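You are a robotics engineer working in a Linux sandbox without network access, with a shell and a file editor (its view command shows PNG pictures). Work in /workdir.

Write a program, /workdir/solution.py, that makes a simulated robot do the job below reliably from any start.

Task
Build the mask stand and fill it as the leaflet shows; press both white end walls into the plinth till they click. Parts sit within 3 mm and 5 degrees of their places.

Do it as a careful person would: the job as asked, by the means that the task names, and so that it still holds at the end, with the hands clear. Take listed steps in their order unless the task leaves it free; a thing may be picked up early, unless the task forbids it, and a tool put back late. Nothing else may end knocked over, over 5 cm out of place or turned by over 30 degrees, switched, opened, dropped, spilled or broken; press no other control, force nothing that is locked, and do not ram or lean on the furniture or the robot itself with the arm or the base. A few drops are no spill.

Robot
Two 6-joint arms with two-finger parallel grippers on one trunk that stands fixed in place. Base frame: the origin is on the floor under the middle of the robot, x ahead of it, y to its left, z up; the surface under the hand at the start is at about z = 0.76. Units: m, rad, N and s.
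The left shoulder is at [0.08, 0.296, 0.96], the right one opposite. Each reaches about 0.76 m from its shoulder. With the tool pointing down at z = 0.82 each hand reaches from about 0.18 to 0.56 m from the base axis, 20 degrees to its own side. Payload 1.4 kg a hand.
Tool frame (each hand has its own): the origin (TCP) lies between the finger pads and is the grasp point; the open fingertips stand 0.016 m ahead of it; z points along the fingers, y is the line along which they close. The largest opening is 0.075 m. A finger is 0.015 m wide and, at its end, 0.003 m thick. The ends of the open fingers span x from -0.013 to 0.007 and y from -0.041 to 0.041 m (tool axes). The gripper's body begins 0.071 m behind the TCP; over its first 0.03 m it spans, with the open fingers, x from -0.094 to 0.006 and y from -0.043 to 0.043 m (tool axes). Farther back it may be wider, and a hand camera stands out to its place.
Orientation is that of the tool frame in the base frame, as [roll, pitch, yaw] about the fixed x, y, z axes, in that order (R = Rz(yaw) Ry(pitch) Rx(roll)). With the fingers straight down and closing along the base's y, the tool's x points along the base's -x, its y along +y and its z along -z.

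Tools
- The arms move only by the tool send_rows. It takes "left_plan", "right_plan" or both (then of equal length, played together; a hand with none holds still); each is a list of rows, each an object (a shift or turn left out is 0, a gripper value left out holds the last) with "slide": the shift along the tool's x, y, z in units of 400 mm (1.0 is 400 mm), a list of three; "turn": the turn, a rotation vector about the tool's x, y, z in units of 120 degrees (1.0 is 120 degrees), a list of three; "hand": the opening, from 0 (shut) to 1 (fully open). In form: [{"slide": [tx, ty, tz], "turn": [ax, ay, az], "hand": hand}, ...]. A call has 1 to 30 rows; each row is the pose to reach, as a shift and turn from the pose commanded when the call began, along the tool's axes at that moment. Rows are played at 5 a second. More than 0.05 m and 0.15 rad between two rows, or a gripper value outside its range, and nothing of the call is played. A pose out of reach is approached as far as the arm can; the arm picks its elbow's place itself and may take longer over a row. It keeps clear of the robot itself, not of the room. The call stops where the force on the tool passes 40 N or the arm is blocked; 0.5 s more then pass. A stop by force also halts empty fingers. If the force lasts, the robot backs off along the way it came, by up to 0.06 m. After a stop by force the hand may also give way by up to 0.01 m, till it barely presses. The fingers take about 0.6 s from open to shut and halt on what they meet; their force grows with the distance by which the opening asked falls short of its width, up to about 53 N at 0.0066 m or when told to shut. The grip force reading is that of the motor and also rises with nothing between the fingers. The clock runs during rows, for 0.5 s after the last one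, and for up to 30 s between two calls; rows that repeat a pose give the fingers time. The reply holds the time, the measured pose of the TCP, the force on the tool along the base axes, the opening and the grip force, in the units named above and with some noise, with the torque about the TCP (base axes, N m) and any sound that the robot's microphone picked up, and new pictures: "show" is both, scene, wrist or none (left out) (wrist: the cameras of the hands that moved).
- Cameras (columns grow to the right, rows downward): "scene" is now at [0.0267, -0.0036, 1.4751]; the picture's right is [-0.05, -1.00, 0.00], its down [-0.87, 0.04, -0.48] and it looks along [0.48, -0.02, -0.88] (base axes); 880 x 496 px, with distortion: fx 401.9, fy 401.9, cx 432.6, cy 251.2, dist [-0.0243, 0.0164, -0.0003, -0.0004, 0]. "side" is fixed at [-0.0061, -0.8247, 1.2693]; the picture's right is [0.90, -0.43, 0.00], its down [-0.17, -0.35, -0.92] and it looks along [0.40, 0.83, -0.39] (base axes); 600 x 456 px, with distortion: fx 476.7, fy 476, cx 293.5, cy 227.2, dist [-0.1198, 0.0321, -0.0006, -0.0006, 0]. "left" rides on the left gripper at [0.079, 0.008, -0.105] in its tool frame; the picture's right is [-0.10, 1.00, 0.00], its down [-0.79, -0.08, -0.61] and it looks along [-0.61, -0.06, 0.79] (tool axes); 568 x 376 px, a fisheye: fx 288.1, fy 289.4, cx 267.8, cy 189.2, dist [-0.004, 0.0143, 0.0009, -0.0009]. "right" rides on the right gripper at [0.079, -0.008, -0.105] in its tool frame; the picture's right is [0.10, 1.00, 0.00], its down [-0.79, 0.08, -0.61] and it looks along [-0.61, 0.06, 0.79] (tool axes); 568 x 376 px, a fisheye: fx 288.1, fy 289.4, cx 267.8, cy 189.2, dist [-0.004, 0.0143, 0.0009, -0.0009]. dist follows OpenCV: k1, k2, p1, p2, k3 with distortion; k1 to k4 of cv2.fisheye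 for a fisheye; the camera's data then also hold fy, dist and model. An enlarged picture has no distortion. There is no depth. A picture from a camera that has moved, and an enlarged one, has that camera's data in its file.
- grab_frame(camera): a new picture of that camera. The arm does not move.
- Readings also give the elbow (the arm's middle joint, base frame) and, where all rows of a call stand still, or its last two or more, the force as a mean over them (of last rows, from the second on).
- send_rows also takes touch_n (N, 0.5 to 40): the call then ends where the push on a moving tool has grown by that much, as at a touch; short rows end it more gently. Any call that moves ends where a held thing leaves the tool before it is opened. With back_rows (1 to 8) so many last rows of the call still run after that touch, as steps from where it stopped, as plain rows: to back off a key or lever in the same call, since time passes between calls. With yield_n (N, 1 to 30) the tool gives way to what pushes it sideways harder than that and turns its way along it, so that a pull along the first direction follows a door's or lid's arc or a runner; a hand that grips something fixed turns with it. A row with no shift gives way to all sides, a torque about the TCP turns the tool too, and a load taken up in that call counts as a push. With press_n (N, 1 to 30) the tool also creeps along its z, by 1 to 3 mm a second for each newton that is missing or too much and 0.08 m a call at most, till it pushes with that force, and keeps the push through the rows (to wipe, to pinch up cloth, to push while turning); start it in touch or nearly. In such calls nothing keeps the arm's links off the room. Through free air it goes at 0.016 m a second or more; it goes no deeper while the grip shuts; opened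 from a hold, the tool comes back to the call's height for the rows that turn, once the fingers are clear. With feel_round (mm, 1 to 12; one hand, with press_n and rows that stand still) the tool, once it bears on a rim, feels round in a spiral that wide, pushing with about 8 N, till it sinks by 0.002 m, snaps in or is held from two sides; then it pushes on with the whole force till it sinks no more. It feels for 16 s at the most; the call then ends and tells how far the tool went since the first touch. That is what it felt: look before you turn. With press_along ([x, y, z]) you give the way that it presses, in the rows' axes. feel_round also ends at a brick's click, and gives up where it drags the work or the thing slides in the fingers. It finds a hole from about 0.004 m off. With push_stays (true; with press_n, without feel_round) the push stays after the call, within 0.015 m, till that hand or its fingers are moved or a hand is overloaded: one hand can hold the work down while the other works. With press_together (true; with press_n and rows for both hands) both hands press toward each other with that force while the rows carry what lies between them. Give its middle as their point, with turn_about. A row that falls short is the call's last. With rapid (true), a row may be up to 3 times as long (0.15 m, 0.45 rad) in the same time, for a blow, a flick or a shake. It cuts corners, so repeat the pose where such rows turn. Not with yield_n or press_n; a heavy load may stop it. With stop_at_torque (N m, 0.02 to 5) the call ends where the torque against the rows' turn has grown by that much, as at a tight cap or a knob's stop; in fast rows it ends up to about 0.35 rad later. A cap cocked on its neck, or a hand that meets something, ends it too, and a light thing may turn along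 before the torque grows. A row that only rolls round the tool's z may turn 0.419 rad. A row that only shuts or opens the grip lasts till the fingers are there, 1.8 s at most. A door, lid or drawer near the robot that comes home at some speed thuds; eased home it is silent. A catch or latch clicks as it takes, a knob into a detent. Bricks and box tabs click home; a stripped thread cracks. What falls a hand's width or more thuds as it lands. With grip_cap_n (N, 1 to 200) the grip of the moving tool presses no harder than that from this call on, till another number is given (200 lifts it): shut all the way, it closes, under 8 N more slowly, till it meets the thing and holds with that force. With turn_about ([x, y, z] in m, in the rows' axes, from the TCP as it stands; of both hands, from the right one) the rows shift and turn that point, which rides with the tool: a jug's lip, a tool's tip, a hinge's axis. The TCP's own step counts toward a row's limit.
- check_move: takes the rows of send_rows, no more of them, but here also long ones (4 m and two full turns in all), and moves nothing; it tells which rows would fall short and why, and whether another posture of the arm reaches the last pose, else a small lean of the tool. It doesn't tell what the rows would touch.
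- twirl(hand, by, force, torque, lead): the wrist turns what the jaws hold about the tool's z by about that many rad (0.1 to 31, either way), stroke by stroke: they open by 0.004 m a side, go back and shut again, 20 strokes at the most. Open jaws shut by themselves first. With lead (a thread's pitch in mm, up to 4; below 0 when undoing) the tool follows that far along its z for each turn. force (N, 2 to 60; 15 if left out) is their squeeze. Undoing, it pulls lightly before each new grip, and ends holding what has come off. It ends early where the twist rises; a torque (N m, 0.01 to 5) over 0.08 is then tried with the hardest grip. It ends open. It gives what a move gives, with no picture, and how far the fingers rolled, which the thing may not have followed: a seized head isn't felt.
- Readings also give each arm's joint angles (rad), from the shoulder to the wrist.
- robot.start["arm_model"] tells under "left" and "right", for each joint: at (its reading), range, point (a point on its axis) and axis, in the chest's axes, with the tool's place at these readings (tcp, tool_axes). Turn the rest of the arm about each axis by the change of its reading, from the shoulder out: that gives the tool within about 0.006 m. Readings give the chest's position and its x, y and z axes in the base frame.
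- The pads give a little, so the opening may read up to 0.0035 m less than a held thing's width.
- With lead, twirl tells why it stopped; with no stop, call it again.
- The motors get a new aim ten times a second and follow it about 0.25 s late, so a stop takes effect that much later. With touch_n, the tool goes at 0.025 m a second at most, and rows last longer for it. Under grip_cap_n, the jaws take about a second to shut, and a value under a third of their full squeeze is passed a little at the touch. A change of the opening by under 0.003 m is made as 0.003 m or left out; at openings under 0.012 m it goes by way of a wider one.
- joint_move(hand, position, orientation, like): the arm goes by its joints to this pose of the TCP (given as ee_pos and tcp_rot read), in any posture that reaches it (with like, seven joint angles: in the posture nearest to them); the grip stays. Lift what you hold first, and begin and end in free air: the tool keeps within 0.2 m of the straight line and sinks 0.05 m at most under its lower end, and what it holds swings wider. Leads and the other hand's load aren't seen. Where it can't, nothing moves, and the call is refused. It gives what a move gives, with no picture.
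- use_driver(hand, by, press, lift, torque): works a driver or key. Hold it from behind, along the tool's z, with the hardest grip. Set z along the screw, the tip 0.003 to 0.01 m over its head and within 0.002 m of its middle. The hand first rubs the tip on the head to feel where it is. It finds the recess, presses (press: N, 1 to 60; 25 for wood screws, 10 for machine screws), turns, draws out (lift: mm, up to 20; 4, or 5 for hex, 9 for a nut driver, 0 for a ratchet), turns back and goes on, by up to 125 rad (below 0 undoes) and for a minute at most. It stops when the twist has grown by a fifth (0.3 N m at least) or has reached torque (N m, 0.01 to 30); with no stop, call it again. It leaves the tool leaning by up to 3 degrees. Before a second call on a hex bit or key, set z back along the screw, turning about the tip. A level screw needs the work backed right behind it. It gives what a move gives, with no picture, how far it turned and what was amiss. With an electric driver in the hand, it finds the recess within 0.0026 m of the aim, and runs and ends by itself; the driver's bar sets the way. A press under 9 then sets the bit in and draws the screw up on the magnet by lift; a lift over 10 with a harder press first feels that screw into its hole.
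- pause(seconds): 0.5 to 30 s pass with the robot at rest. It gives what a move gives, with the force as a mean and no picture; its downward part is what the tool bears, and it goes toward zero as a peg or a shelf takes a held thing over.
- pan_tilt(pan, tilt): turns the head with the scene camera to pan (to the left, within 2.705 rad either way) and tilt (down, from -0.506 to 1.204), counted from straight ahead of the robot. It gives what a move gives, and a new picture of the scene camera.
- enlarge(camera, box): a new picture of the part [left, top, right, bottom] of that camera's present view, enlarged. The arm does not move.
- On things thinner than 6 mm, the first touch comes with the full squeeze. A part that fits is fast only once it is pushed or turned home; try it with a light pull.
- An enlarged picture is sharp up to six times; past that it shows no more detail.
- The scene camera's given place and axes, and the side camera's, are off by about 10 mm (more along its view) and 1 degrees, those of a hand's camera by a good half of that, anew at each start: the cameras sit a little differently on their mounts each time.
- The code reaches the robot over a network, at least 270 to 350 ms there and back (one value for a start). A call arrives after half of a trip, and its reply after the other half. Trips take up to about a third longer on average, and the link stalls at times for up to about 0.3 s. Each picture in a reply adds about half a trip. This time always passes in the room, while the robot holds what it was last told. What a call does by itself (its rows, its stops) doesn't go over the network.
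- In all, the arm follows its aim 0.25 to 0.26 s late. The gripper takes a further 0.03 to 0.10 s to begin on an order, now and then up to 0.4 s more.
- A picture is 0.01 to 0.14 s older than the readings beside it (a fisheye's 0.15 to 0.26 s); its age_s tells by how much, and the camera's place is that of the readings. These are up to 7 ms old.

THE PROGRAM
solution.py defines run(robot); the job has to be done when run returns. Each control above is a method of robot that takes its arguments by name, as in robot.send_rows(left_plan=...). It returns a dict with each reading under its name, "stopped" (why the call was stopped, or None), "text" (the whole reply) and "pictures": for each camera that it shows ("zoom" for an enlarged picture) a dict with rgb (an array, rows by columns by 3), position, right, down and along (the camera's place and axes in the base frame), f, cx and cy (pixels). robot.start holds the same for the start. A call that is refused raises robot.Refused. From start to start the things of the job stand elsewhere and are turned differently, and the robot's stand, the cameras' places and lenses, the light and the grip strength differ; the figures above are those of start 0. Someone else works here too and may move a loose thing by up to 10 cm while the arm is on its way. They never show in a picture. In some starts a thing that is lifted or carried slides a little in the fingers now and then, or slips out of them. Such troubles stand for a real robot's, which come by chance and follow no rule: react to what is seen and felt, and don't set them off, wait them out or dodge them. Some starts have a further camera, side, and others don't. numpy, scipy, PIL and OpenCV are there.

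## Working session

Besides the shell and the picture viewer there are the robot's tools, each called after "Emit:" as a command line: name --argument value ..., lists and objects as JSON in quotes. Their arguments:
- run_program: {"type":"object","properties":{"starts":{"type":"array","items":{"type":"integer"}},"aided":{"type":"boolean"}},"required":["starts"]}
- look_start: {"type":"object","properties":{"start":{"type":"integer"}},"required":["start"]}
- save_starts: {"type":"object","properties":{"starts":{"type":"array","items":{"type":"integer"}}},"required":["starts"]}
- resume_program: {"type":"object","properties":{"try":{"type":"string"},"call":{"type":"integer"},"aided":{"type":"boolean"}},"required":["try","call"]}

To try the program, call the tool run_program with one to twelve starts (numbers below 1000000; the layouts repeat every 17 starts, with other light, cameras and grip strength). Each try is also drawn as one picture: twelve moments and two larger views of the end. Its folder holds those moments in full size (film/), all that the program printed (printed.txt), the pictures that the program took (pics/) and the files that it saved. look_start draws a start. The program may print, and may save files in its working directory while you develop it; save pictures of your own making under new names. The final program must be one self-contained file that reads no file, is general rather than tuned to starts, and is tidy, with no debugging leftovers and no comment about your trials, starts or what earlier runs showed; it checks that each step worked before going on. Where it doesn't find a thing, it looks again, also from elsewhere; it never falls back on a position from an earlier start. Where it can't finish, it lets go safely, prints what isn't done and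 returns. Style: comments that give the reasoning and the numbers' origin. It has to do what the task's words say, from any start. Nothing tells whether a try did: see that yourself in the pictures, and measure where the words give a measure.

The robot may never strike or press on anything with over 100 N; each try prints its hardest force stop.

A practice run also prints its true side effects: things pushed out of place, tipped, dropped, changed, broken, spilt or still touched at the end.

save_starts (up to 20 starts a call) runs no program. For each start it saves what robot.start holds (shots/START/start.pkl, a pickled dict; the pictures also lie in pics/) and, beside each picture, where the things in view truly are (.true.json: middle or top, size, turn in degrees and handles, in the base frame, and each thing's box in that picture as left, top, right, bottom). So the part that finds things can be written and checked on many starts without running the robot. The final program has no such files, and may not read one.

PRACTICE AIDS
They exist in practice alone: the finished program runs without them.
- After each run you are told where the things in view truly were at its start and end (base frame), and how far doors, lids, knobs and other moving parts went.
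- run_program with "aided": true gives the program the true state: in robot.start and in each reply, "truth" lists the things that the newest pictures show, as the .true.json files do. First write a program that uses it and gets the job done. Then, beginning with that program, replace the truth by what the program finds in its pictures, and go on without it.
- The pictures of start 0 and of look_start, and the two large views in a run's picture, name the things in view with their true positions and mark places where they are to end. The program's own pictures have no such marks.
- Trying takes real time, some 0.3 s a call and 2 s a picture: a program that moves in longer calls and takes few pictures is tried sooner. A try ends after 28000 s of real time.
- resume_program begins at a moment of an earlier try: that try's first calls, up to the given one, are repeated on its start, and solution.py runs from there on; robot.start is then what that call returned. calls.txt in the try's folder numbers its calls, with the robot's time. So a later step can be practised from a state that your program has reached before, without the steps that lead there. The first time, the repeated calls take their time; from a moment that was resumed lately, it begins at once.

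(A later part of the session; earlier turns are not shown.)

```bash
cd /workdir; cat src/90_steps.py src/99_run.py
```

```text
# -------------------------------------------------------- taking and fitting

GENTLE_GRIP = 20  # N: neither crushes a bundle nor bends a panel edge to edge
TOLERANCE = 3 * MM  # as the task gives it


def reach_for(bench, arm, part, closing, opening):
    """Bring the open fingers round a part, correcting by the hand's camera."""
    bench.travel(arm, way_out(arm, part.T @ closing, opening, bench.obstacles(arm), 0.065),
                 opening)
    if not shows(bench.look(arm, [part], part.corners), part):
        raise Trouble(f"the {part.name} is not where it was")
    # A part that lies flat is felt for with the fingertips on the floor.
    flat = abs(part.T[2, 0]) > 0.7 and not bench.holder(part)
    above = at(z=(part.shape.size[0] + 0.004) * flat)
    arm.glide(above @ part.T @ closing, 0.008)
    bench.look(arm, [part])
    for allowed in (0.6, 0.8, 1.2) if flat else (1.5,):
        if apart(arm.hand, above @ part.T @ closing)[0] > allowed * MM:
            arm.glide(above @ part.T @ closing)
    aim = at(z=-0.002) @ part.T @ closing
    for _ in range(3 * flat):
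        arm.follow(arm.joints(line(arm.hand, aim, 0.002, 0.01)), tremor=1.5, free=False)
        short = gap(part.T @ closing, arm.hand)[2]
        print("floor", gap(part.T @ closing, arm.hand)[:3] / MM)
        if short < MM:
            break
        aim = at(z=-min(short, 0.005)) @ aim


def shut_on(bench, arm, part):
    """Shut the fingers on a part and make sure that they hold it."""
    gentle = part in bench.bundles or part in bench.panels and arm.width > 0.01
    arm.set_opening(0, grip_cap_n=GENTLE_GRIP if gentle else 200)
    arm.note(bench.robot.call("pause", seconds=0.8))
    if not arm.holds():
        raise Trouble(f"the fingers missed the {part.name}")
    arm.load, part.T = part, arm.hand @ inverse(arm.grip)


def close_on(bench, arm, part, grips, hold, closing):
    """Take a grip. The pads bring the part into their plane; within that, it
    stays as it was met."""
    off = gap(at(), inverse(part.T @ closing) @ arm.hand) * [1, 0, 1, 0, 1, 0]
    arm.width, arm.play_room = grips.width, grips.play
    arm.grip = hold @ nudged(at(), off)
    shut_on(bench, arm, part)


def look_at_load(bench, arm):
    if not any(shows(bench.look(arm, overhead=arm.load.corners, loose=loose), arm.load, 0.6)
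               for loose in (2, 8)):
        raise Trouble(f"the {arm.load.name} can't be seen in the hand")


def take(bench, part, arm, grips, hold, lean):
    closing = leaning(hold, lean)
    bench.park(bench.other(arm))
    opening = roomiest_opening(at(z=0.012 * (part.T[2, 2] < 0.7)) @ part.T @ closing,
                               grips.width + 0.03 * abs(lean * DEG),
                               bench.obstacles(arm, [part]), grips.play)
    reach_for(bench, arm, part, closing, opening)
    part.origin = part.T
    close_on(bench, arm, part, grips, hold, closing)
    if not bench.on_plinth(part):
        # 30 mm clears the 16 mm blocks that parts stand between.
        arm.glide(shifted(arm.hand, 0.03 * Z), 0.005, tremor=1.5)
    look_at_load(bench, arm)
    if apart(arm.grip, hold)[0] > 0.009:
        set_down(bench, arm)
        raise Trouble(f"the {part.name} slid in the fingers")


def open_up(bench, arm):
    part, arm.load = arm.load, None
    arm.set_opening(roomiest_opening(arm.hand, arm.width, bench.obstacles(arm, [part]),
                                     arm.play_room))


def let_go(bench, arm):
    if arm.load:
        open_up(bench, arm)
    away = way_out(arm, arm.hand, arm.opening, bench.obstacles(arm), 0.06)
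    arm.creep(arm.joints(line(arm.hand, away, 0.006, 0.02)))


def set_down(bench, arm):
    """Lower the held part onto the spot that it was taken from, and let go."""
    arm.glide(at(z=-0.002) @ arm.load.origin @ arm.grip, 0.004, tremor=1.5, free=False)
    let_go(bench, arm)


def hand_over(bench, plan, giver, hold, meeting):
    part, taker = giver.load, bench.other(giver)
    lift_clear(bench, giver)
    print("handover", giver.side, meeting[:3, 3], meeting[:3, 2], hold[:3, 3] / MM)
    bench.park(taker)
    bench.travel(giver, meeting @ giver.grip)
    look_at_load(bench, giver)
    reach_for(bench, taker, part, hold, plan.fine.width + 2 * plan.fine.play)
    close_on(bench, taker, part, plan.fine, hold, hold)
    let_go(bench, giver)
    bench.park(giver)
    look_at_load(bench, taker)


def foot_of(part, goal):
    """Where the two ends of a part's foot are, less where they should be."""
    ends = np.outer([-1, 1], Y) * part.shape.high[1]
    return apply(inverse(goal) @ part.T, ends) - ends


def look_at_stand(bench, arm, loose=1):
    """See the held part and the stand together. Tells whether both showed."""
    points = np.vstack([arm.load.corners, bench.plinth.corners])
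    for loose in (loose, 4):
        fit = bench.look(arm, [bench.plinth], points, loose)
        if shows(fit, arm.load) and shows(fit, bench.plinth):
            return True
    return False


def bring(bench, arm, way, touching=False):
    """Move the held part through poses that are given in the plinth's frame.
    The catch of a wall springs at a nudge of 1 N, so walls are touched softly."""
    hands = [arm.hand]
    for T in way:
        hands += line(hands[-1], bench.plinth.T @ T @ arm.grip, 0.002, 0.01)
    # On these short ways the elbow may be a little straighter than elsewhere.
    if arm.spare(hands).min() < -0.12:
        raise Trouble(f"the {arm.side} arm can't reach that far")
    if touching and arm.load not in bench.walls:
        arm.creep(arm.joints(hands[1:]))
    else:
        arm.follow(arm.joints(hands[1:]), tremor=1.5, free=not touching)


def line_up(bench, arm, T):
    """Hover with the part's foot as near to a pose as friction allows: each
    settling lands within about a millimetre, so try a few."""
    for allowed in (0.4, 0.5, 0.6, 0.8, 1.0):
        bring(bench, arm, [T])
        miss = foot_of(arm.load, bench.plinth.T @ T)
        if abs(miss * [1, 0.6, 0]).max() < allowed * MM:
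            break


def lift_clear(bench, arm):
    """If the held part is in the stand, draw it straight up and out."""
    part = arm.load
    now = inverse(bench.plinth.T) @ part.T
    rise = part.place[2, 3] + part.entry + 0.015 - now[2, 3]
    if bench.on_plinth(part) and rise > 0:
        bring(bench, arm, [at(z=rise) @ now], touching=True)


def enter(bench, arm):
    """Carry the held part to the stand and get its foot into the opening.

    A slot has only 0.5 mm of play. So a wall goes in with its nearer corner
    first and 6 mm short of the slot's end. That corner is swept across the
    slot till it drops in, slides up to the end, and the wall is set upright.
    """
    part, end = arm.load, 0
    if part in bench.walls:
        along = (bench.plinth.T @ part.place)[:3, 1]
        end = -np.sign(along @ (bench.plinth.T[:3, 3] - arm.chain.shoulder))
    corner = at(y=end * part.shape.high[1])

    def lowered(depth, across=0, short=6, tilt=6):
        return (part.place @ at(across * MM, -end * short * MM, part.mouth - depth * MM)
                @ corner @ spin(X, -end * tilt * DEG) @ inverse(corner))

    def foot():
        return foot_of(part, bench.plinth.T @ lowered(0, 0, 0, 0))

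    def look(loose=1):
        if not look_at_stand(bench, arm, loose):
            raise Trouble(f"the {part.name} and the plinth can't both be seen")

    lift_clear(bench, arm)
    bench.travel(arm, bench.plinth.T @ at(z=part.entry + 0.02) @ part.place @ arm.grip)
    look(loose=3)
    # The straighter the elbow, the more the hand's height scatters.
    hover = np.interp(arm.q[2], (0.6, 1.5), (7, 3))
    dip = [lowered(-hover), lowered(hover + 3)]
    if end:
        # A corner that bears on the plinth skids the way that the arm yields;
        # friction holds back about 40 % of that.
        yields = arm.bend(Z, (part.T @ corner)[:3, 3])[1]
        skid = 0.6 * yields @ part.T[:3, 0] / yields[2]
        side = np.copysign(1.5, skid)
        dip = [lowered(-hover, -side), lowered(2, -side - 2 * skid),
               lowered(10, 2 * side - 10 * skid)]
        print("skid", round(skid, 2), round(hover))
    bring(bench, arm, [at(z=part.entry - part.mouth + 0.002) @ dip[0]])
    # Should the pictures mislead, later attempts aim a little to each side.
    for aside in ((0, 0), (0, 0), (0, 0), (1, 0), (-1, 0), (0, 1), (0, -1), (2, 0), (-2, 0)):
        way = np.array(dip) @ at(*np.array(aside) * MM)
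        look()
        line_up(bench, arm, way[0])
        bring(bench, arm, way[1:], touching=True)
        print("dip", foot().ravel() / MM)
        if foot()[:, 2].min() < -0.002:
            # The arm is soft, so it may have to aim well past the slot's end.
            for past in (3, 7, 11):
                if end * foot()[:, 1].mean() < -MM:
                    bring(bench, arm, [lowered(10, short=-past)], touching=True)
            bring(bench, arm, [lowered(10, 0, -3, 0), lowered(10, 0, 0, 0)], touching=True)
            look()
            print("in", foot().ravel() / MM)
            if foot()[:, 2].max() < -0.003:
                return
        bring(bench, arm, [at(z=0.003) @ dip[0]], touching=True)
    raise Trouble(f"the {part.name} does not go in")


def descend(bench, arm):
    """Lower the held part in stages, so that a jam or a slide in the fingers
    is noticed before the soft arm pushes hard. The hand trails its aim on the
    way down, so each stage aims lower by what the last one fell short."""
    part, lag = arm.load, 0.0
    # Walls are pressed the last bit of the way; bundles are first centred.
    end = at(z=part.drop + 3 * MM * (part in bench.walls + bench.bundles)) @ part.place

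    def height():
        return foot_of(part, bench.plinth.T @ end)[:, 2].mean()

    for _ in range(12):
        if height() < 2 * MM + lag / 3:
            return
        aim = max(height() - 0.028, 0) - lag
        bring(bench, arm, [at(z=aim) @ end], touching=True)
        lag = max(height() - aim, 0)
        look_at_stand(bench, arm)
        print("stage", round(aim / MM), round(lag / MM, 1), foot_of(part, bench.plinth.T @ part.place).ravel() / MM)
        if lag > 0.014:
            break
    if height() > 7 * MM:
        raise Trouble(f"the {part.name} jams")


def misfit(bench, part, views):
    """Fit a part that rests in the stand. Tells how far its middle is off its
    place and how it is turned, in the plinth's axes; None if it doesn't show."""
    cameras = [view.camera for view in views if view.camera is not bench.head]
    priors = [Prior(camera, camera.T, 1, 0.3) for camera in cameras]
    # A bundle stands flat on the plinth; the rest sit in close fits.
    freedom = np.array([(1, 1, 0.1), (0.1, 0.1, 0.5)] if part in bench.bundles
                       else [(0.4, 0.4, 1), (0.5, 0.2, 0.2)])
    for spread in (3 * freedom, 8 * freedom, [8, 4]):
        part.T = bench.plinth.T @ part.place
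        fit = Fit(views, bench.things, bench.things, cameras + [bench.plinth, part],
                  priors + [bench.prior(bench.plinth, 0.5),
                            Prior(part, part.place, *spread, bench.plinth)], 100)
        print("seat", part.name, "%d %.2f" % fit.support(part), gap(part.place, inverse(bench.plinth.T) @ part.T) / np.repeat([MM, DEG], 3))
        if shows(fit, part, 0.6):
            middle = at(*part.shape.middle)
            return gap(part.place @ middle, inverse(bench.plinth.T) @ part.T @ middle)
    return None


def within(miss, far, turned):
    return np.linalg.norm(miss[:3]) < far and np.linalg.norm(miss[3:]) < turned


def centre(bench, arm):
    """A bundle has play all round, so only the hand can put it right. It may
    rock as it is let go, so it is measured with the fingers open. If it is
    off, it is lifted by 2 mm, where nothing drags on it, and moved."""
    part, aim = arm.load, arm.load.place
    for allowed in (1.0, 1.0, 1.3, 1.3, 1.6, np.inf):
        line_up(bench, arm, at(z=0.002) @ aim)
        bring(bench, arm, [at(z=-0.004) @ aim], touching=True)
        open_up(bench, arm)
        miss = misfit(bench, part, [bench.stand_view(part)])
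        if miss is None or within(miss, allowed * MM, 2 * allowed * DEG):
            return
        # Part of each miss is chance, so only 70 % of it is made up for.
        aim = nudged(aim, -0.7 * miss * [1, 1, 0, 0, 0, 1])
        shut_on(bench, arm, part)


def check_seat(bench, arm, part, allowed):
    """Measure from two sides how a part sits that has just been let go. If
    it is off by more than allowed, it counts as loose again."""
    near = bench.hand_view(arm)
    bench.locate_hand(arm, near)
    bench.park(arm)
    miss = misfit(bench, part, [near, bench.stand_view(part)])
    if miss is None or not within(miss, allowed, 3.5 * DEG):
        part.ride_on(None)
        raise Trouble(f"the {part.name} does not sit in its place")
    if part not in bench.bundles:
        part.local = part.place  # close fits are truer than the pictures


def get_hold(bench, part, failures):
    """Have the part in a hand that can place it. A grip in which it has
    failed twice is changed, if the other hand can take over."""
    plan = Plan(bench, part, failures)
    arm = bench.holder(part)
    if arm and failures >= 2 and (meeting := plan.meeting(arm)):
        hand_over(bench, plan, arm, *meeting)
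    if not arm:
        if bench.on_plinth(part):
            plan.places = [(place, drop) for place, drop in plan.places if not part.either_way
                           or (bench.plinth.T @ place)[:3, 0] @ part.T[:3, 0] > 0]
        take(bench, part, *plan.first_grip())
    for _ in range(3):
        arm = bench.holder(part)
        # The true grip is a little off the planned one, so be more lenient now.
        costs = plan.placing(arm, arm.grip[None], least_gap=-MM, margin=0.03)
        if costs.min() < np.inf and arm.width == plan.fine.width:
            part.place, part.drop = plan.places[costs.argmin()]
            print("drop", part.drop)
            return arm
        if not (meeting := plan.meeting(arm)):
            break
        hand_over(bench, plan, arm, *meeting)
    raise Trouble(f"no hand gets a good grip on the {part.name}")


def install(bench, part, failures):
    if part in bench.bundles and not bench.holder(part):
        stand_up(bench, part)
    arm = get_hold(bench, part, failures)
    if (abs(foot_of(part, bench.plinth.T @ part.place)) > (0.008, 0.02, part.mouth - 0.003)).any():
        enter(bench, arm)
    descend(bench, arm)
    # The pictures measure to about a millimetre, so first leave that in hand.
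    allowed = TOLERANCE - MM * (failures < 2)
    if part in bench.walls:
        # It is left standing on its catch, up to 3 mm high, to be pressed later.
        allowed += 3 * MM
    elif part in bench.bundles:
        centre(bench, arm)
    part.ride_on(bench.plinth)
    part.local = part.place
    let_go(bench, arm)
    check_seat(bench, arm, part, allowed)


# ------------------------------------------------------------------ the job

ATTEMPTS = 6  # for each part


def recover(bench, arm):
    """After a mishap: note if the load has left the hand, and free the fingers."""
    arm.note(bench.robot.call("pause", seconds=1.0))
    if arm.adrift:
        arm.regain()
    if arm.load and not arm.holds():
        arm.load.T, arm.load = None, None
    if not arm.load:
        arm.set_opening(min(arm.opening + 0.012, arm.WIDEST))
    elif bench.plinth.T is not None:
        lift_clear(bench, arm)


def build(bench):
    get_ready(bench)
    for step in bench.steps:
        failures = Counter()
        while todo := [part for part in step if not part.carrier]:
            # Within a step the order is free: a difficult part waits its turn.
            part = min(todo, key=lambda part: (not bench.holder(part), failures[part]))
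            try:
                survey(bench)
                if part.T is None or bench.plinth.T is None:
                    raise Trouble(f"the {part.name} or the plinth is not to be seen")
                install(bench, part, failures[part])
            except Trouble as trouble:
                print("trouble", trouble)
                failures[part] += 1
                for arm in bench.arms:
                    with suppress(Trouble):
                        recover(bench, arm)
                if failures[part] == ATTEMPTS:
                    raise
        click_walls(bench)


def run(robot):
    bench = Bench(robot)
    try:
        build(bench)
    except Trouble as trouble:
        print(f"Not finished: {trouble}.")
    for arm in bench.arms:
        with suppress(Trouble):
            if arm.load:
                bench.travel(arm, at(z=0.025) @ arm.load.origin @ arm.grip)
                set_down(bench, arm)
    with suppress(Trouble):
        bench.park_both()
    for part in bench.parts:
        if not part.carrier:
            print(f"Not done: the {part.name} is not in its place.")
    if bench.robot.latched < 2:
        print("Not done: not both walls were heard to click and stay so.")
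```

```bash
cd /workdir; cat src/87_fingertips.py src/85_survey.py
```

```text
# --------------------------------------------- working with the fingertips

# The shut fingers in the tool's frame: they stand 2 mm further out than open
# ones, and are 5 mm thick together at their end and a third more for each
# millimetre behind it.
SHUT_FINGERS = np.vstack([FINGER_SIDE + 2 * MM * Z + np.outer(
    side * (2.5 * MM + (16 * MM - FINGER_SIDE[:, 2]) / 6), Y) for side in (-1, 1)])
TIP = np.array([1.5, 0, 18]) * MM
HARDEST_PRESS = 42  # N of lead; friction takes a tenth, and the robot stops at 40
LONGEST_LEAD = 0.128  # m; an aim that leads by more counts as a blocked arm


def shows(fit, thing, share=0.5):
    count, found = fit.support(thing)
    return count >= 25 and found >= share


def touching(turns, spot, normal, among=True):
    """Poses of the hand, so turned, that have their fingertips over a spot and
    just touch the plane through it. Only some points of the fingers may count."""
    heights = (SHUT_FINGERS - TIP) @ turns[:, :3, :3].transpose(0, 2, 1) @ normal
    hands = turns.copy()
    hands[:, :3, 3] = (spot - turns[:, :3, :3] @ TIP
                       - np.outer(np.where(among, heights, 0).min(1), normal))
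    return hands


def fingerings(bench, wall, arm):
    """Ways to press on a wall, the best first: their costs, how far each is
    off the wall's middle, and the hand's poses. Off the middle it takes up to
    twice the force, so the floor of the notch is the place for one hand."""
    ways = []
    for y, z, along, yaws in ((0, 120, 8, (0, 180)), (-28, 130, 15, range(0, 360, 45)),
                              (28, 130, 15, range(0, 360, 45))):
        leans = np.array(list(product(along * np.arange(-2, 3), range(-45, 46, 15), yaws)))
        hands = wall.T @ touching(np.array([spin(X, a) @ spin(Y, b) @ spin(Z, c) @ DOWN
                                            for a, b, c in leans * DEG]),
                                  np.array([0, y, z]) * MM, Z)
        obstacles = bench.obstacles(arm, [wall], parked=True)
        costs = (abs(y) / 10 + (leans[:, 0] / 1.5 / along) ** 2 + (leans[:, 1] / 25) ** 2
                 + sum(awkwardness(arm, at(z=z) @ hands, 0, obstacles) for z in (0.002, 0.03)))
        ways += [(cost, y, hand) for cost, hand in zip(costs, hands) if cost < np.inf]
    return sorted(ways, key=lambda way: way[0])


def choose_fingers(bench, wall, both):
    """The hands that are to press, with their poses: the handiest one, or
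    one on either side of the notch if both are asked for and have room."""
    ways = {arm: fingerings(bench, wall, arm) for arm in bench.arms}
    pairs = [pair for pair in product(*ways.values()) if both and pair[0][1] * pair[1][1] < 0]
    for pair in sorted(pairs, key=lambda pair: pair[0][0] + pair[1][0])[:3000]:
        hands = dict(zip(bench.arms, (hand for *_, hand in pair)))
        # Each has to get past the other on its way down, and so has its aim.
        passing = [at(z=z) @ hands[bench.left] for z in np.linspace(-0.05, 0.05, 5)]
        if bench.left.gap_to(passing, bench.right, hands[bench.right], 0) > 0.02:
            return hands
    best = [(found[0][0], arm, found[0][2]) for arm, found in ways.items() if found]
    if not best:
        raise Trouble(f"no hand can press on the {wall.name}")
    return dict([min(best, key=lambda way: way[0])[1:]])


def press_down(bench, arms, most):
    """Press straight down, harder each time, till a click is heard. Returns
    the force that it took. An outstretched arm is too soft for the full force."""
    rests = {arm: arm.q + arm.sag for arm in arms}
    levers = {arm: arm.bend(-Z, apply(arm.hand, TIP))[0] for arm in arms}
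    limits = {arm: min(most, LONGEST_LEAD / np.linalg.norm(arm.bend(Z, arm.hand[:3, 3])[1]))
              for arm in arms}
    forces, clicks = dict.fromkeys(arms, 0), bench.robot.heard["snap"]
    for step, arm in product(range(12, 48, 4), arms):
        if forces[arm] < limits[arm]:
            ramp = np.linspace(forces[arm], min(step, limits[arm]), 4)[[1, 2, 3, 3, 3]]
            forces[arm] = ramp[-1]
            with suppress(Trouble):  # the robot may stop a hard push by itself
                arm.play(rests[arm] + np.outer(ramp, levers[arm]))
            print("push", round(ramp[-1]), [a.reply and arm.reply[a.side + "_contact_force"] for a in arms])
        if bench.robot.heard["snap"] > clicks or arm.adrift:
            break
    for arm in arms:
        # Near its limit the arm may also give up its aim without a word.
        if arm.adrift or apart(arm.order, arm.read)[0] > 0.8 * LONGEST_LEAD:
            arm.regain()
        arm.play(np.array([rests[arm]] * 2))
    return sum(forces.values()) if bench.robot.heard["snap"] > clicks else None


def press_on(bench, wall, most, both):
    spots = {arm: inverse(wall.T) @ hand for arm, hand in choose_fingers(bench, wall, both).items()}
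    for arm in bench.arms:
        if len(spots) > 1 or arm not in spots:
            bench.park(arm)
    for arm, spot in spots.items():
        bench.travel(arm, at(z=0.025) @ wall.T @ spot, 0)
        bench.look(arm, [bench.plinth, wall], np.vstack([wall.corners, bench.plinth.corners]))
        # The fingers settle 6 mm over the wall's top, and creep down from there.
        hover = at(z=wall.shape.high[2] + 0.006 - apply(spot, TIP)[2]) @ wall.T @ spot
        for allowed in (0.7, 1.0, 1.3):
            arm.glide(hover, 0.005)
            if np.linalg.norm(gap(hover, arm.hand)[:2]) < allowed * MM:
                break
    for arm, spot in spots.items():
        arm.creep(arm.joints(line(arm.hand, at(z=-0.003) @ wall.T @ spot, 0.002, 0.01)))
        print("touch", arm.side, apply(spot, TIP) / MM, spot[:3, 2], gap(wall.T @ spot, arm.hand)[:3] / MM)
    resting = {arm: arm.hand for arm in spots}
    force = press_down(bench, list(spots), most if len(spots) == 1 else 28)
    wall.click_force = force or wall.click_force
    for arm, hand in resting.items():
        arm.creep(arm.joints(line(hand, at(z=0.025) @ hand, 0.005, 0.01)))
    print("again", wall.name, len(spots), force)


def click_walls(bench):
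    """See to it that both walls have clicked and stay so.

    A nudge at a wall's top can spring its catch. That is heard as a pop but
    can't be seen, so after a pop both walls are pressed again. One that is
    home stays silent, and is pressed harder only while a click is still owing.
    """
    robot, silent = bench.robot, bench.walls
    for attempt in range(6):
        if robot.latched >= 2 and robot.heard["pop"] == bench.pops:
            return
        for wall in silent:
            before = robot.latched
            most = HARDEST_PRESS if attempt else (wall.click_force or np.inf) + 8
            try:
                press_on(bench, wall, min(most, HARDEST_PRESS), both=attempt % 2)
            except Trouble as trouble:
                print("trouble", trouble)
                with suppress(Trouble):
                    survey(bench)
            if robot.latched > before:
                silent = [other for other in silent if other is not wall]
            if attempt and robot.latched >= 2:
                break
        silent, bench.pops = silent or bench.walls, robot.heard["pop"]
    if robot.latched < 2:
        raise Trouble("the walls don't both click")


def lying(bench, part):
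    """The board's far edge, the pose of a lying bundle as seen from there,
    and the two lower corners of its foot, the nearer one first. Top and foot
    are alike, so the side towards the board is taken for the foot."""
    edge, middle = bench.board.T @ at(BOARD.high[0]), at(*part.shape.middle)
    T = max((inverse(edge) @ part.T @ middle @ flip @ inverse(middle)
             for flip in [at()] + [spin(axis, np.pi) for axis in (X, Y, Z)]),
            key=lambda T: T[0, 2] - T[2, 0] + T[0, 0] + T[2, 2])
    part.T = edge @ T
    corners = apply(T, part.shape.high * [[1, -1, 0], [1, 1, 0]])
    return edge, T, corners[np.argsort(corners[:, 0])]


def turned_about(point, axis, angle):
    return at(*point) @ spin(axis, angle) @ at(*-point)


# A stroke of the fingers: the spot on a bundle's side where they bear and that
# side's normal, the poses that the bundle goes through, and the force in each.
Stroke = namedtuple("Stroke", "spot normal poses forces")
CLAMP = 4  # N, several times its weight, keeps a bundle between edge and fingers


def shove(bench, part):
    """The stroke that lays a bundle square to the board's far edge and just
    beyond it. Where the leaflet leaves no room, it goes sideways instead."""
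    edge, T, corners = lying(bench, part)
    long, yaw = part.shape.high[1], heading(T[:3, 1]) - 90 * DEG
    # A bar that is pushed near one end turns about the far third of its length.
    pivot = np.array([0.3, 0.7]) @ corners
    ahead = max(0.008 - pivot[0], 0)
    goal = at(ahead) @ turned_about(pivot, Z, -yaw) @ T
    lever = long ** 2 / 3 * yaw / max(goal[0, 3] - T[0, 3], MM)
    spot, normal = np.clip(lever, 0.02 - long, long - 0.02) * Y, -Z
    leaflet = bench.leaflet
    if leaflet.T is not None and Boxes.riding(edge @ goal, part.shape.bounds).clearance(
            Boxes.riding(leaflet.T, LEAFLET.bounds))[0] < 0.003:
        sheet, own = (apply(inverse(edge), thing.corners)[:, 1] for thing in (leaflet, part))
        side = np.copysign(1, own.mean() - sheet.mean())  # the leaflet's nearer end
        far = min((side * sheet).max() + 0.012 - (side * own).min(), 0.09)
        goal = T @ at(y=side * far)
        spot, normal = part.shape.middle - side * long * Y, -side * Y
    poses = edge @ np.array([T] + line(T, goal, 0.003, 0.03))
    return Stroke(spot, normal, poses, np.zeros((len(poses), 3)))


def tip_up(bench, part):
    """The stroke that draws a bundle's foot square against the board's edge
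    and tips it over that, to 75 degrees at first."""
    edge, T, corners = lying(bench, part)
    rise, yaw = np.arcsin(T[2, 2]), heading(T[:3, 1]) - 90 * DEG
    slide = max(corners[0, 0] - BOARD_THICK * MM * np.tan(rise), 0)
    poses = [T] + line(T, at(-slide) @ T, 0.003, 1)
    poses += [turned_about(corners[0] - slide * X, Z, -angle) @ poses[-1]
              for angle in np.linspace(0, yaw, int(abs(yaw) / 0.02) + 2)[1:]]
    tipping = [spin(Y, -angle) @ poses[-1] for angle in np.linspace(0, 75 * DEG - rise, 30)]
    sizes = CLAMP * np.r_[np.zeros(len(poses)), np.linspace(0, 1, 5), np.ones(30)]
    poses = np.array(poses + tipping[:1] * 5 + tipping)
    spot = part.shape.high[2] * Z - MM * X
    towards = -unit((poses @ at(*spot))[:, :3, 3] * [1, 0, 1]) @ edge[:3, :3].T
    return Stroke(spot, Z, edge @ poses, sizes[:, None] * towards)


def next_stroke(bench, part):
    _, T, corners = lying(bench, part)
    print("lying", corners.ravel() / MM, T[:3, 2])
    on_board = corners[0, 0] < 0 and corners[0, 2] > -BOARD_THICK * MM / 2
    return shove if on_board or abs(T[0, 1]) > np.sin(16 * DEG) else tip_up


def stroking(part, stroke, T, turns):
    """The poses of the hand, so turned, while the bundle is in a pose."""
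    turns = inverse(T) @ turns
    beside = ((SHUT_FINGERS - TIP) @ turns[:, 0, :3].T).T + stroke.spot[0] > part.shape.low[0]
    return T @ touching(turns, stroke.spot, stroke.normal, beside)


def choose_stroker(bench, part, stroke):
    """The arm for a stroke, and how its hand is turned throughout. It has to
    lean forward to reach, but the less its fingers overhang the better. They
    may brush the leaflet, which is light enough to give way."""
    found, first = [], stroke.poses[0]
    body = np.vstack([HAND_BODY, HAND_CAMERA])
    for arm in bench.arms:
        bearing = heading(first[:3, 3] - arm.chain.shoulder)
        turns = np.array([spin(Z, bearing + swing * DEG) @ spin(Y, -tilt * DEG)
                          @ spin(Z, yaw * DEG) @ DOWN for swing, tilt, yaw in product(
                              range(-40, 41, 20), range(0, 61, 5), range(-90, 91, 30))])
        obstacles = bench.obstacles(arm, [part], parked=True)
        firm = bench.obstacles(arm, [part, bench.leaflet], parked=True)
        hands = stroking(part, stroke, first, turns)
        overhang = ((inverse(first) @ hands @ at(*TIP))[:, :3, 3] - stroke.spot) @ stroke.normal
        costs = (overhang / 0.007) ** 2 + awkwardness(arm, at(z=0.03) @ hands, 0, obstacles)
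        for T in stroke.poses[np.linspace(0, len(stroke.poses) - 1, 5).astype(int)]:
            can = np.isfinite(costs)
            if can.any():
                hands = stroking(part, stroke, T, turns[can])
                room = Boxes.riding(hands, body).clearance(Boxes.riding(T, part.shape.bounds))
                costs[can] += np.where(room > 0.006, (
                    awkwardness(arm, hands, 0, firm, -MM, 0.02)
                    + awkwardness(arm, hands, 0, obstacles, -0.012, 0.02)) / 4, np.inf)
        found.append((costs.min(), arm, turns[costs.argmin()]))
    cost, arm, turn = min(found, key=lambda way: way[0])
    print("stroker", arm.side, "%.1f" % cost, turn[:3, 2], turn[:3, 0])
    if cost == np.inf:
        raise Trouble(f"no hand can get at the lying {part.name}")
    return arm, turn[None]


def size_up(bench, arm, part):
    """Fit a bundle that is being tipped, and may be ten degrees off."""
    views = [bench.hand_view(arm), bench.head_view(part.corners, 30)]
    hand = Prior(arm.camera, arm.camera.T, 2, 0.5)
    for deg, tries in ((7, 300), (2, 60)):
        fit = Fit(views, bench.things, bench.things, [part, arm.camera],
                  [hand, Prior(part, part.T, 2, (0.5, deg, 1))], tries)
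    print("sized", "%d %.2f" % fit.support(part))
    return shows(fit, part, 0.65)


def set_upright(bench, arm, part, aim):
    """Go on tipping by sight, from the joints' present aim. The bundle will
    stand up to 13 mm over the edge. It falls back from 4 degrees outward, and
    also on the rebound from 1 degree inward; so it is left a degree short."""
    for _ in range(5):
        if not size_up(bench, arm, part):
            return
        edge, T, corners = lying(bench, part)
        short = np.arctan2(T[0, 2], T[2, 2]) - DEG
        tip = apply(inverse(edge) @ arm.hand, TIP)
        print("short", round(short / DEG, 1), corners.ravel() / MM, apply(inverse(T), tip) / MM)
        if not 1.5 * DEG < abs(short) < 45 * DEG:
            return
        short *= 0.85  # it goes easier towards the end
        turns = [spin(Y, -angle) for angle in np.linspace(0, short, int(abs(short) / 0.03) + 3)]
        q = arm.joints([shifted(arm.hand, edge[:3, :3] @ (apply(R, tip) - tip)) for R in turns])
        arm.creep(aim + q - q[0], aim)
        aim, part.T = aim + q[-1] - q[0], edge @ turns[-1] @ T


def make_stroke(bench, part):
    kind = next_stroke(bench, part)
    arm, turn = choose_stroker(bench, part, kind(bench, part))

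    def ready():
        """The stroke as things now stand, and a pose 4 mm short of its start."""
        stroke = kind(bench, part)
        start = stroking(part, stroke, part.T, turn)[0]
        return stroke, shifted(start, 0.004 * part.T[:3, :3] @ stroke.normal)

    bench.park(bench.other(arm))
    bench.travel(arm, way_out(arm, ready()[1], 0, bench.obstacles(arm), 0.045), 0)
    if not shows(bench.look(arm, [part], part.corners), part):
        raise Trouble(f"the {part.name} is not where it was")
    if next_stroke(bench, part) is not kind:
        return
    stroke, start = ready()
    for allowed in (1.5, 2, 3):
        arm.follow(arm.joints(line(arm.hand, start, 0.005, 0.02)))
        print("start", gap(start, arm.hand)[:3] / MM)
        if apart(arm.hand, start)[0] < allowed * MM:
            break
    hands = np.vstack([stroking(part, stroke, T, turn) for T in stroke.poses])
    q = arm.joints(hands) + arm.bend(stroke.forces, apply(arm.hand, TIP))[0]
    arm.creep(q)
    print("end", gap(hands[-1], arm.hand)[:3] / MM)
    part.T = stroke.poses[-1]
    # Fingers that have slipped off have sprung away by their lead.
    if kind is tip_up and apart(hands[-1], arm.hand)[0] < 0.018:
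        set_upright(bench, arm, part, q[-1])
    clear = shifted(arm.hand, 0.01 * part.T[:3, :3] @ stroke.normal)
    arm.creep(arm.joints([arm.hand] * 2 + line(arm.hand, clear, 0.001, 1)))
    arm.creep(arm.joints(line(clear, way_out(arm, clear, 0, bench.obstacles(arm), 0.035), 0.005, 1)))
    part.T = None
    survey(bench)
    identify(bench, bench.leaflet, bench.head_view())


def stand_up(bench, part):
    """A bundle that lies flat is too big for the fingers. It is stood up
    against the 10 mm step at the board's far edge."""
    for _ in range(6):
        if part.T is not None and part.T[2, 2] < 0.7:
            make_stroke(bench, part)
    if part.T is None or part.T[2, 2] < 0.7:
        raise Trouble(f"the {part.name} does not stand up")


# ---------------------------------------------------------------- surveying

def identify(bench, thing, view):
    """Search one view for a thing. Its pose is set, or left None."""
    thing.T = None
    board, is_part = bench.board, thing in bench.parts
    rolls = [0, 90 * DEG] if is_part else [LEAFLET_LEAN * (thing is bench.leaflet)]
    near = ((bench.plinth, 0.06) if thing is board
            else None if board.T is None else (board, 0.2 if is_part else 0.3))
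    search = Search(view, thing, bench.things, board)
    bodies = [view.camera, bench.plinth, thing]
    before = best = [body.T for body in bodies]
    highest = 0
    for guess in search.candidates(rolls, near, bench.rng):
        set_poses(bodies, before[:2] + [guess])
        if thing is board:
            fit = bench.aim_head(view, 1)
        else:
            riders = [t for t in bench.things if thing in (t, t.carrier)]
            fit = Fit([view], riders, bench.things, [thing], [bench.prior(thing)])
        (count, share), (odds, hue) = fit.support(), search.judge(thing.T)
        print("cand", thing.name, count, "%.2f %.0f %.2f" % (share, odds, hue), thing.T[:3, 3] / MM)
        # Real finds reach at least a third more than these limits.
        if (count > 45 and share > (0.6 if is_part else 0.45) and hue > 0.3
                and odds > 28 and odds * share * hue > highest):
            highest, best = odds * share * hue, [body.T for body in bodies]
    set_poses(bodies, best)
    return highest > 0


def look_at(bench, arm, target):
    """Hold the open hand well above all parts, its camera on a point."""
    bearing = heading(target - arm.chain.shoulder)
    hands = np.array([at(*target) @ spin(Z, bearing + yaw * DEG) @ spin(Y, -tilt * DEG)
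                      @ DOWN @ at(0.045, 0, -0.23)
                      for yaw in (0, -25, 25) for tilt in (20, 30, 10, 40, 0)])
    bench.park(bench.other(arm))
    costs = awkwardness(arm, hands, arm.WIDEST, bench.obstacles(arm), 15 * MM)
    if costs.min() == np.inf:
        raise Trouble(f"the {arm.side} hand can't look there")
    bench.travel(arm, hands[np.argmin(costs + 0.02 * np.arange(len(hands)))], arm.WIDEST)


def find_board(bench):
    """Find the plinth, the board under it and the leaflet behind them; turn
    the head if they are not in view."""
    for aim in (None, (0, 1.0), (0.4, 0.9), (-0.4, 0.9), (0, 0.7)):
        if aim:
            reply = bench.robot.call("pan_tilt", pan=aim[0], tilt=aim[1])
            bench.lens = reply["pictures"]["scene"]
            bench.head.T = camera_pose(bench.lens)
        view = bench.head_view()
        if identify(bench, bench.plinth, view) and identify(bench, bench.board, view):
            identify(bench, bench.leaflet, view)
            return
    raise Trouble("the plinth and its board are not to be seen")


def get_ready(bench):
    """Find everything, and learn how cameras and arms sit in the room."""
    bench.park_both()
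    find_board(bench)
    view = bench.board_view()
    bench.aim_head(view, 0.3)
    for part in bench.panels + bench.walls + bench.bundles + [bench.rail]:
        identify(bench, part, view)
    bench.aim_head(view, 0.2)
    for arm, side in zip(bench.arms, (1, -1)):
        for y in (0.06, 0.14, 0):
            with suppress(Trouble):
                look_at(bench, arm, apply(bench.plinth.T, [0, side * y, 0]))
                if bench.calibrate_mount(arm, bench.hand_view(arm)):
                    break
        bench.look(arm, [bench.plinth])


def drop_stale(bench, view):
    """Follow the loose things that have shifted, and forget those that are
    gone. What is mostly hidden tells nothing."""
    for thing in [bench.plinth] + bench.parts:
        if thing.T is None or thing.carrier or bench.holder(thing):
            continue
        seen = [t for t in bench.things if thing in (t, t.carrier)]
        for prior in (Prior(thing, thing.T, 0.01, 0.01), bench.prior(thing, 2)):
            count, share = Fit([view], seen, bench.things, [thing], [prior]).support()
            if share > 0.6 or count < 30:
                break
        else:
            print("stale", thing.name, count, share)
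            thing.T = None


def survey(bench):
    """Bring all poses up to date. What the scene camera can't find is looked
    for with the hands' cameras, along both sides of the board."""
    bench.park_both()
    view = bench.board_view()
    drop_stale(bench, view)

    def search(view):
        for thing in [bench.plinth] + bench.parts:
            if thing.local is None:
                identify(bench, thing, view)
        return all(thing.local is not None for thing in [bench.plinth] + bench.parts)

    if search(view):
        return
    for x, y in ((0, -0.3), (0.17, -0.1), (0.17, 0.1), (0.05, 0.28), (-0.1, 0.05), (-0.15, -0.2)):
        arm = bench.left if y > 0 else bench.right
        if arm.load:
            continue
        with suppress(Trouble):
            look_at(bench, arm, apply(bench.board.T, [x, y, 0]))
            bench.look(arm)
            if search(bench.hand_view(arm, bench.WIDE_BOX)):
                return
```

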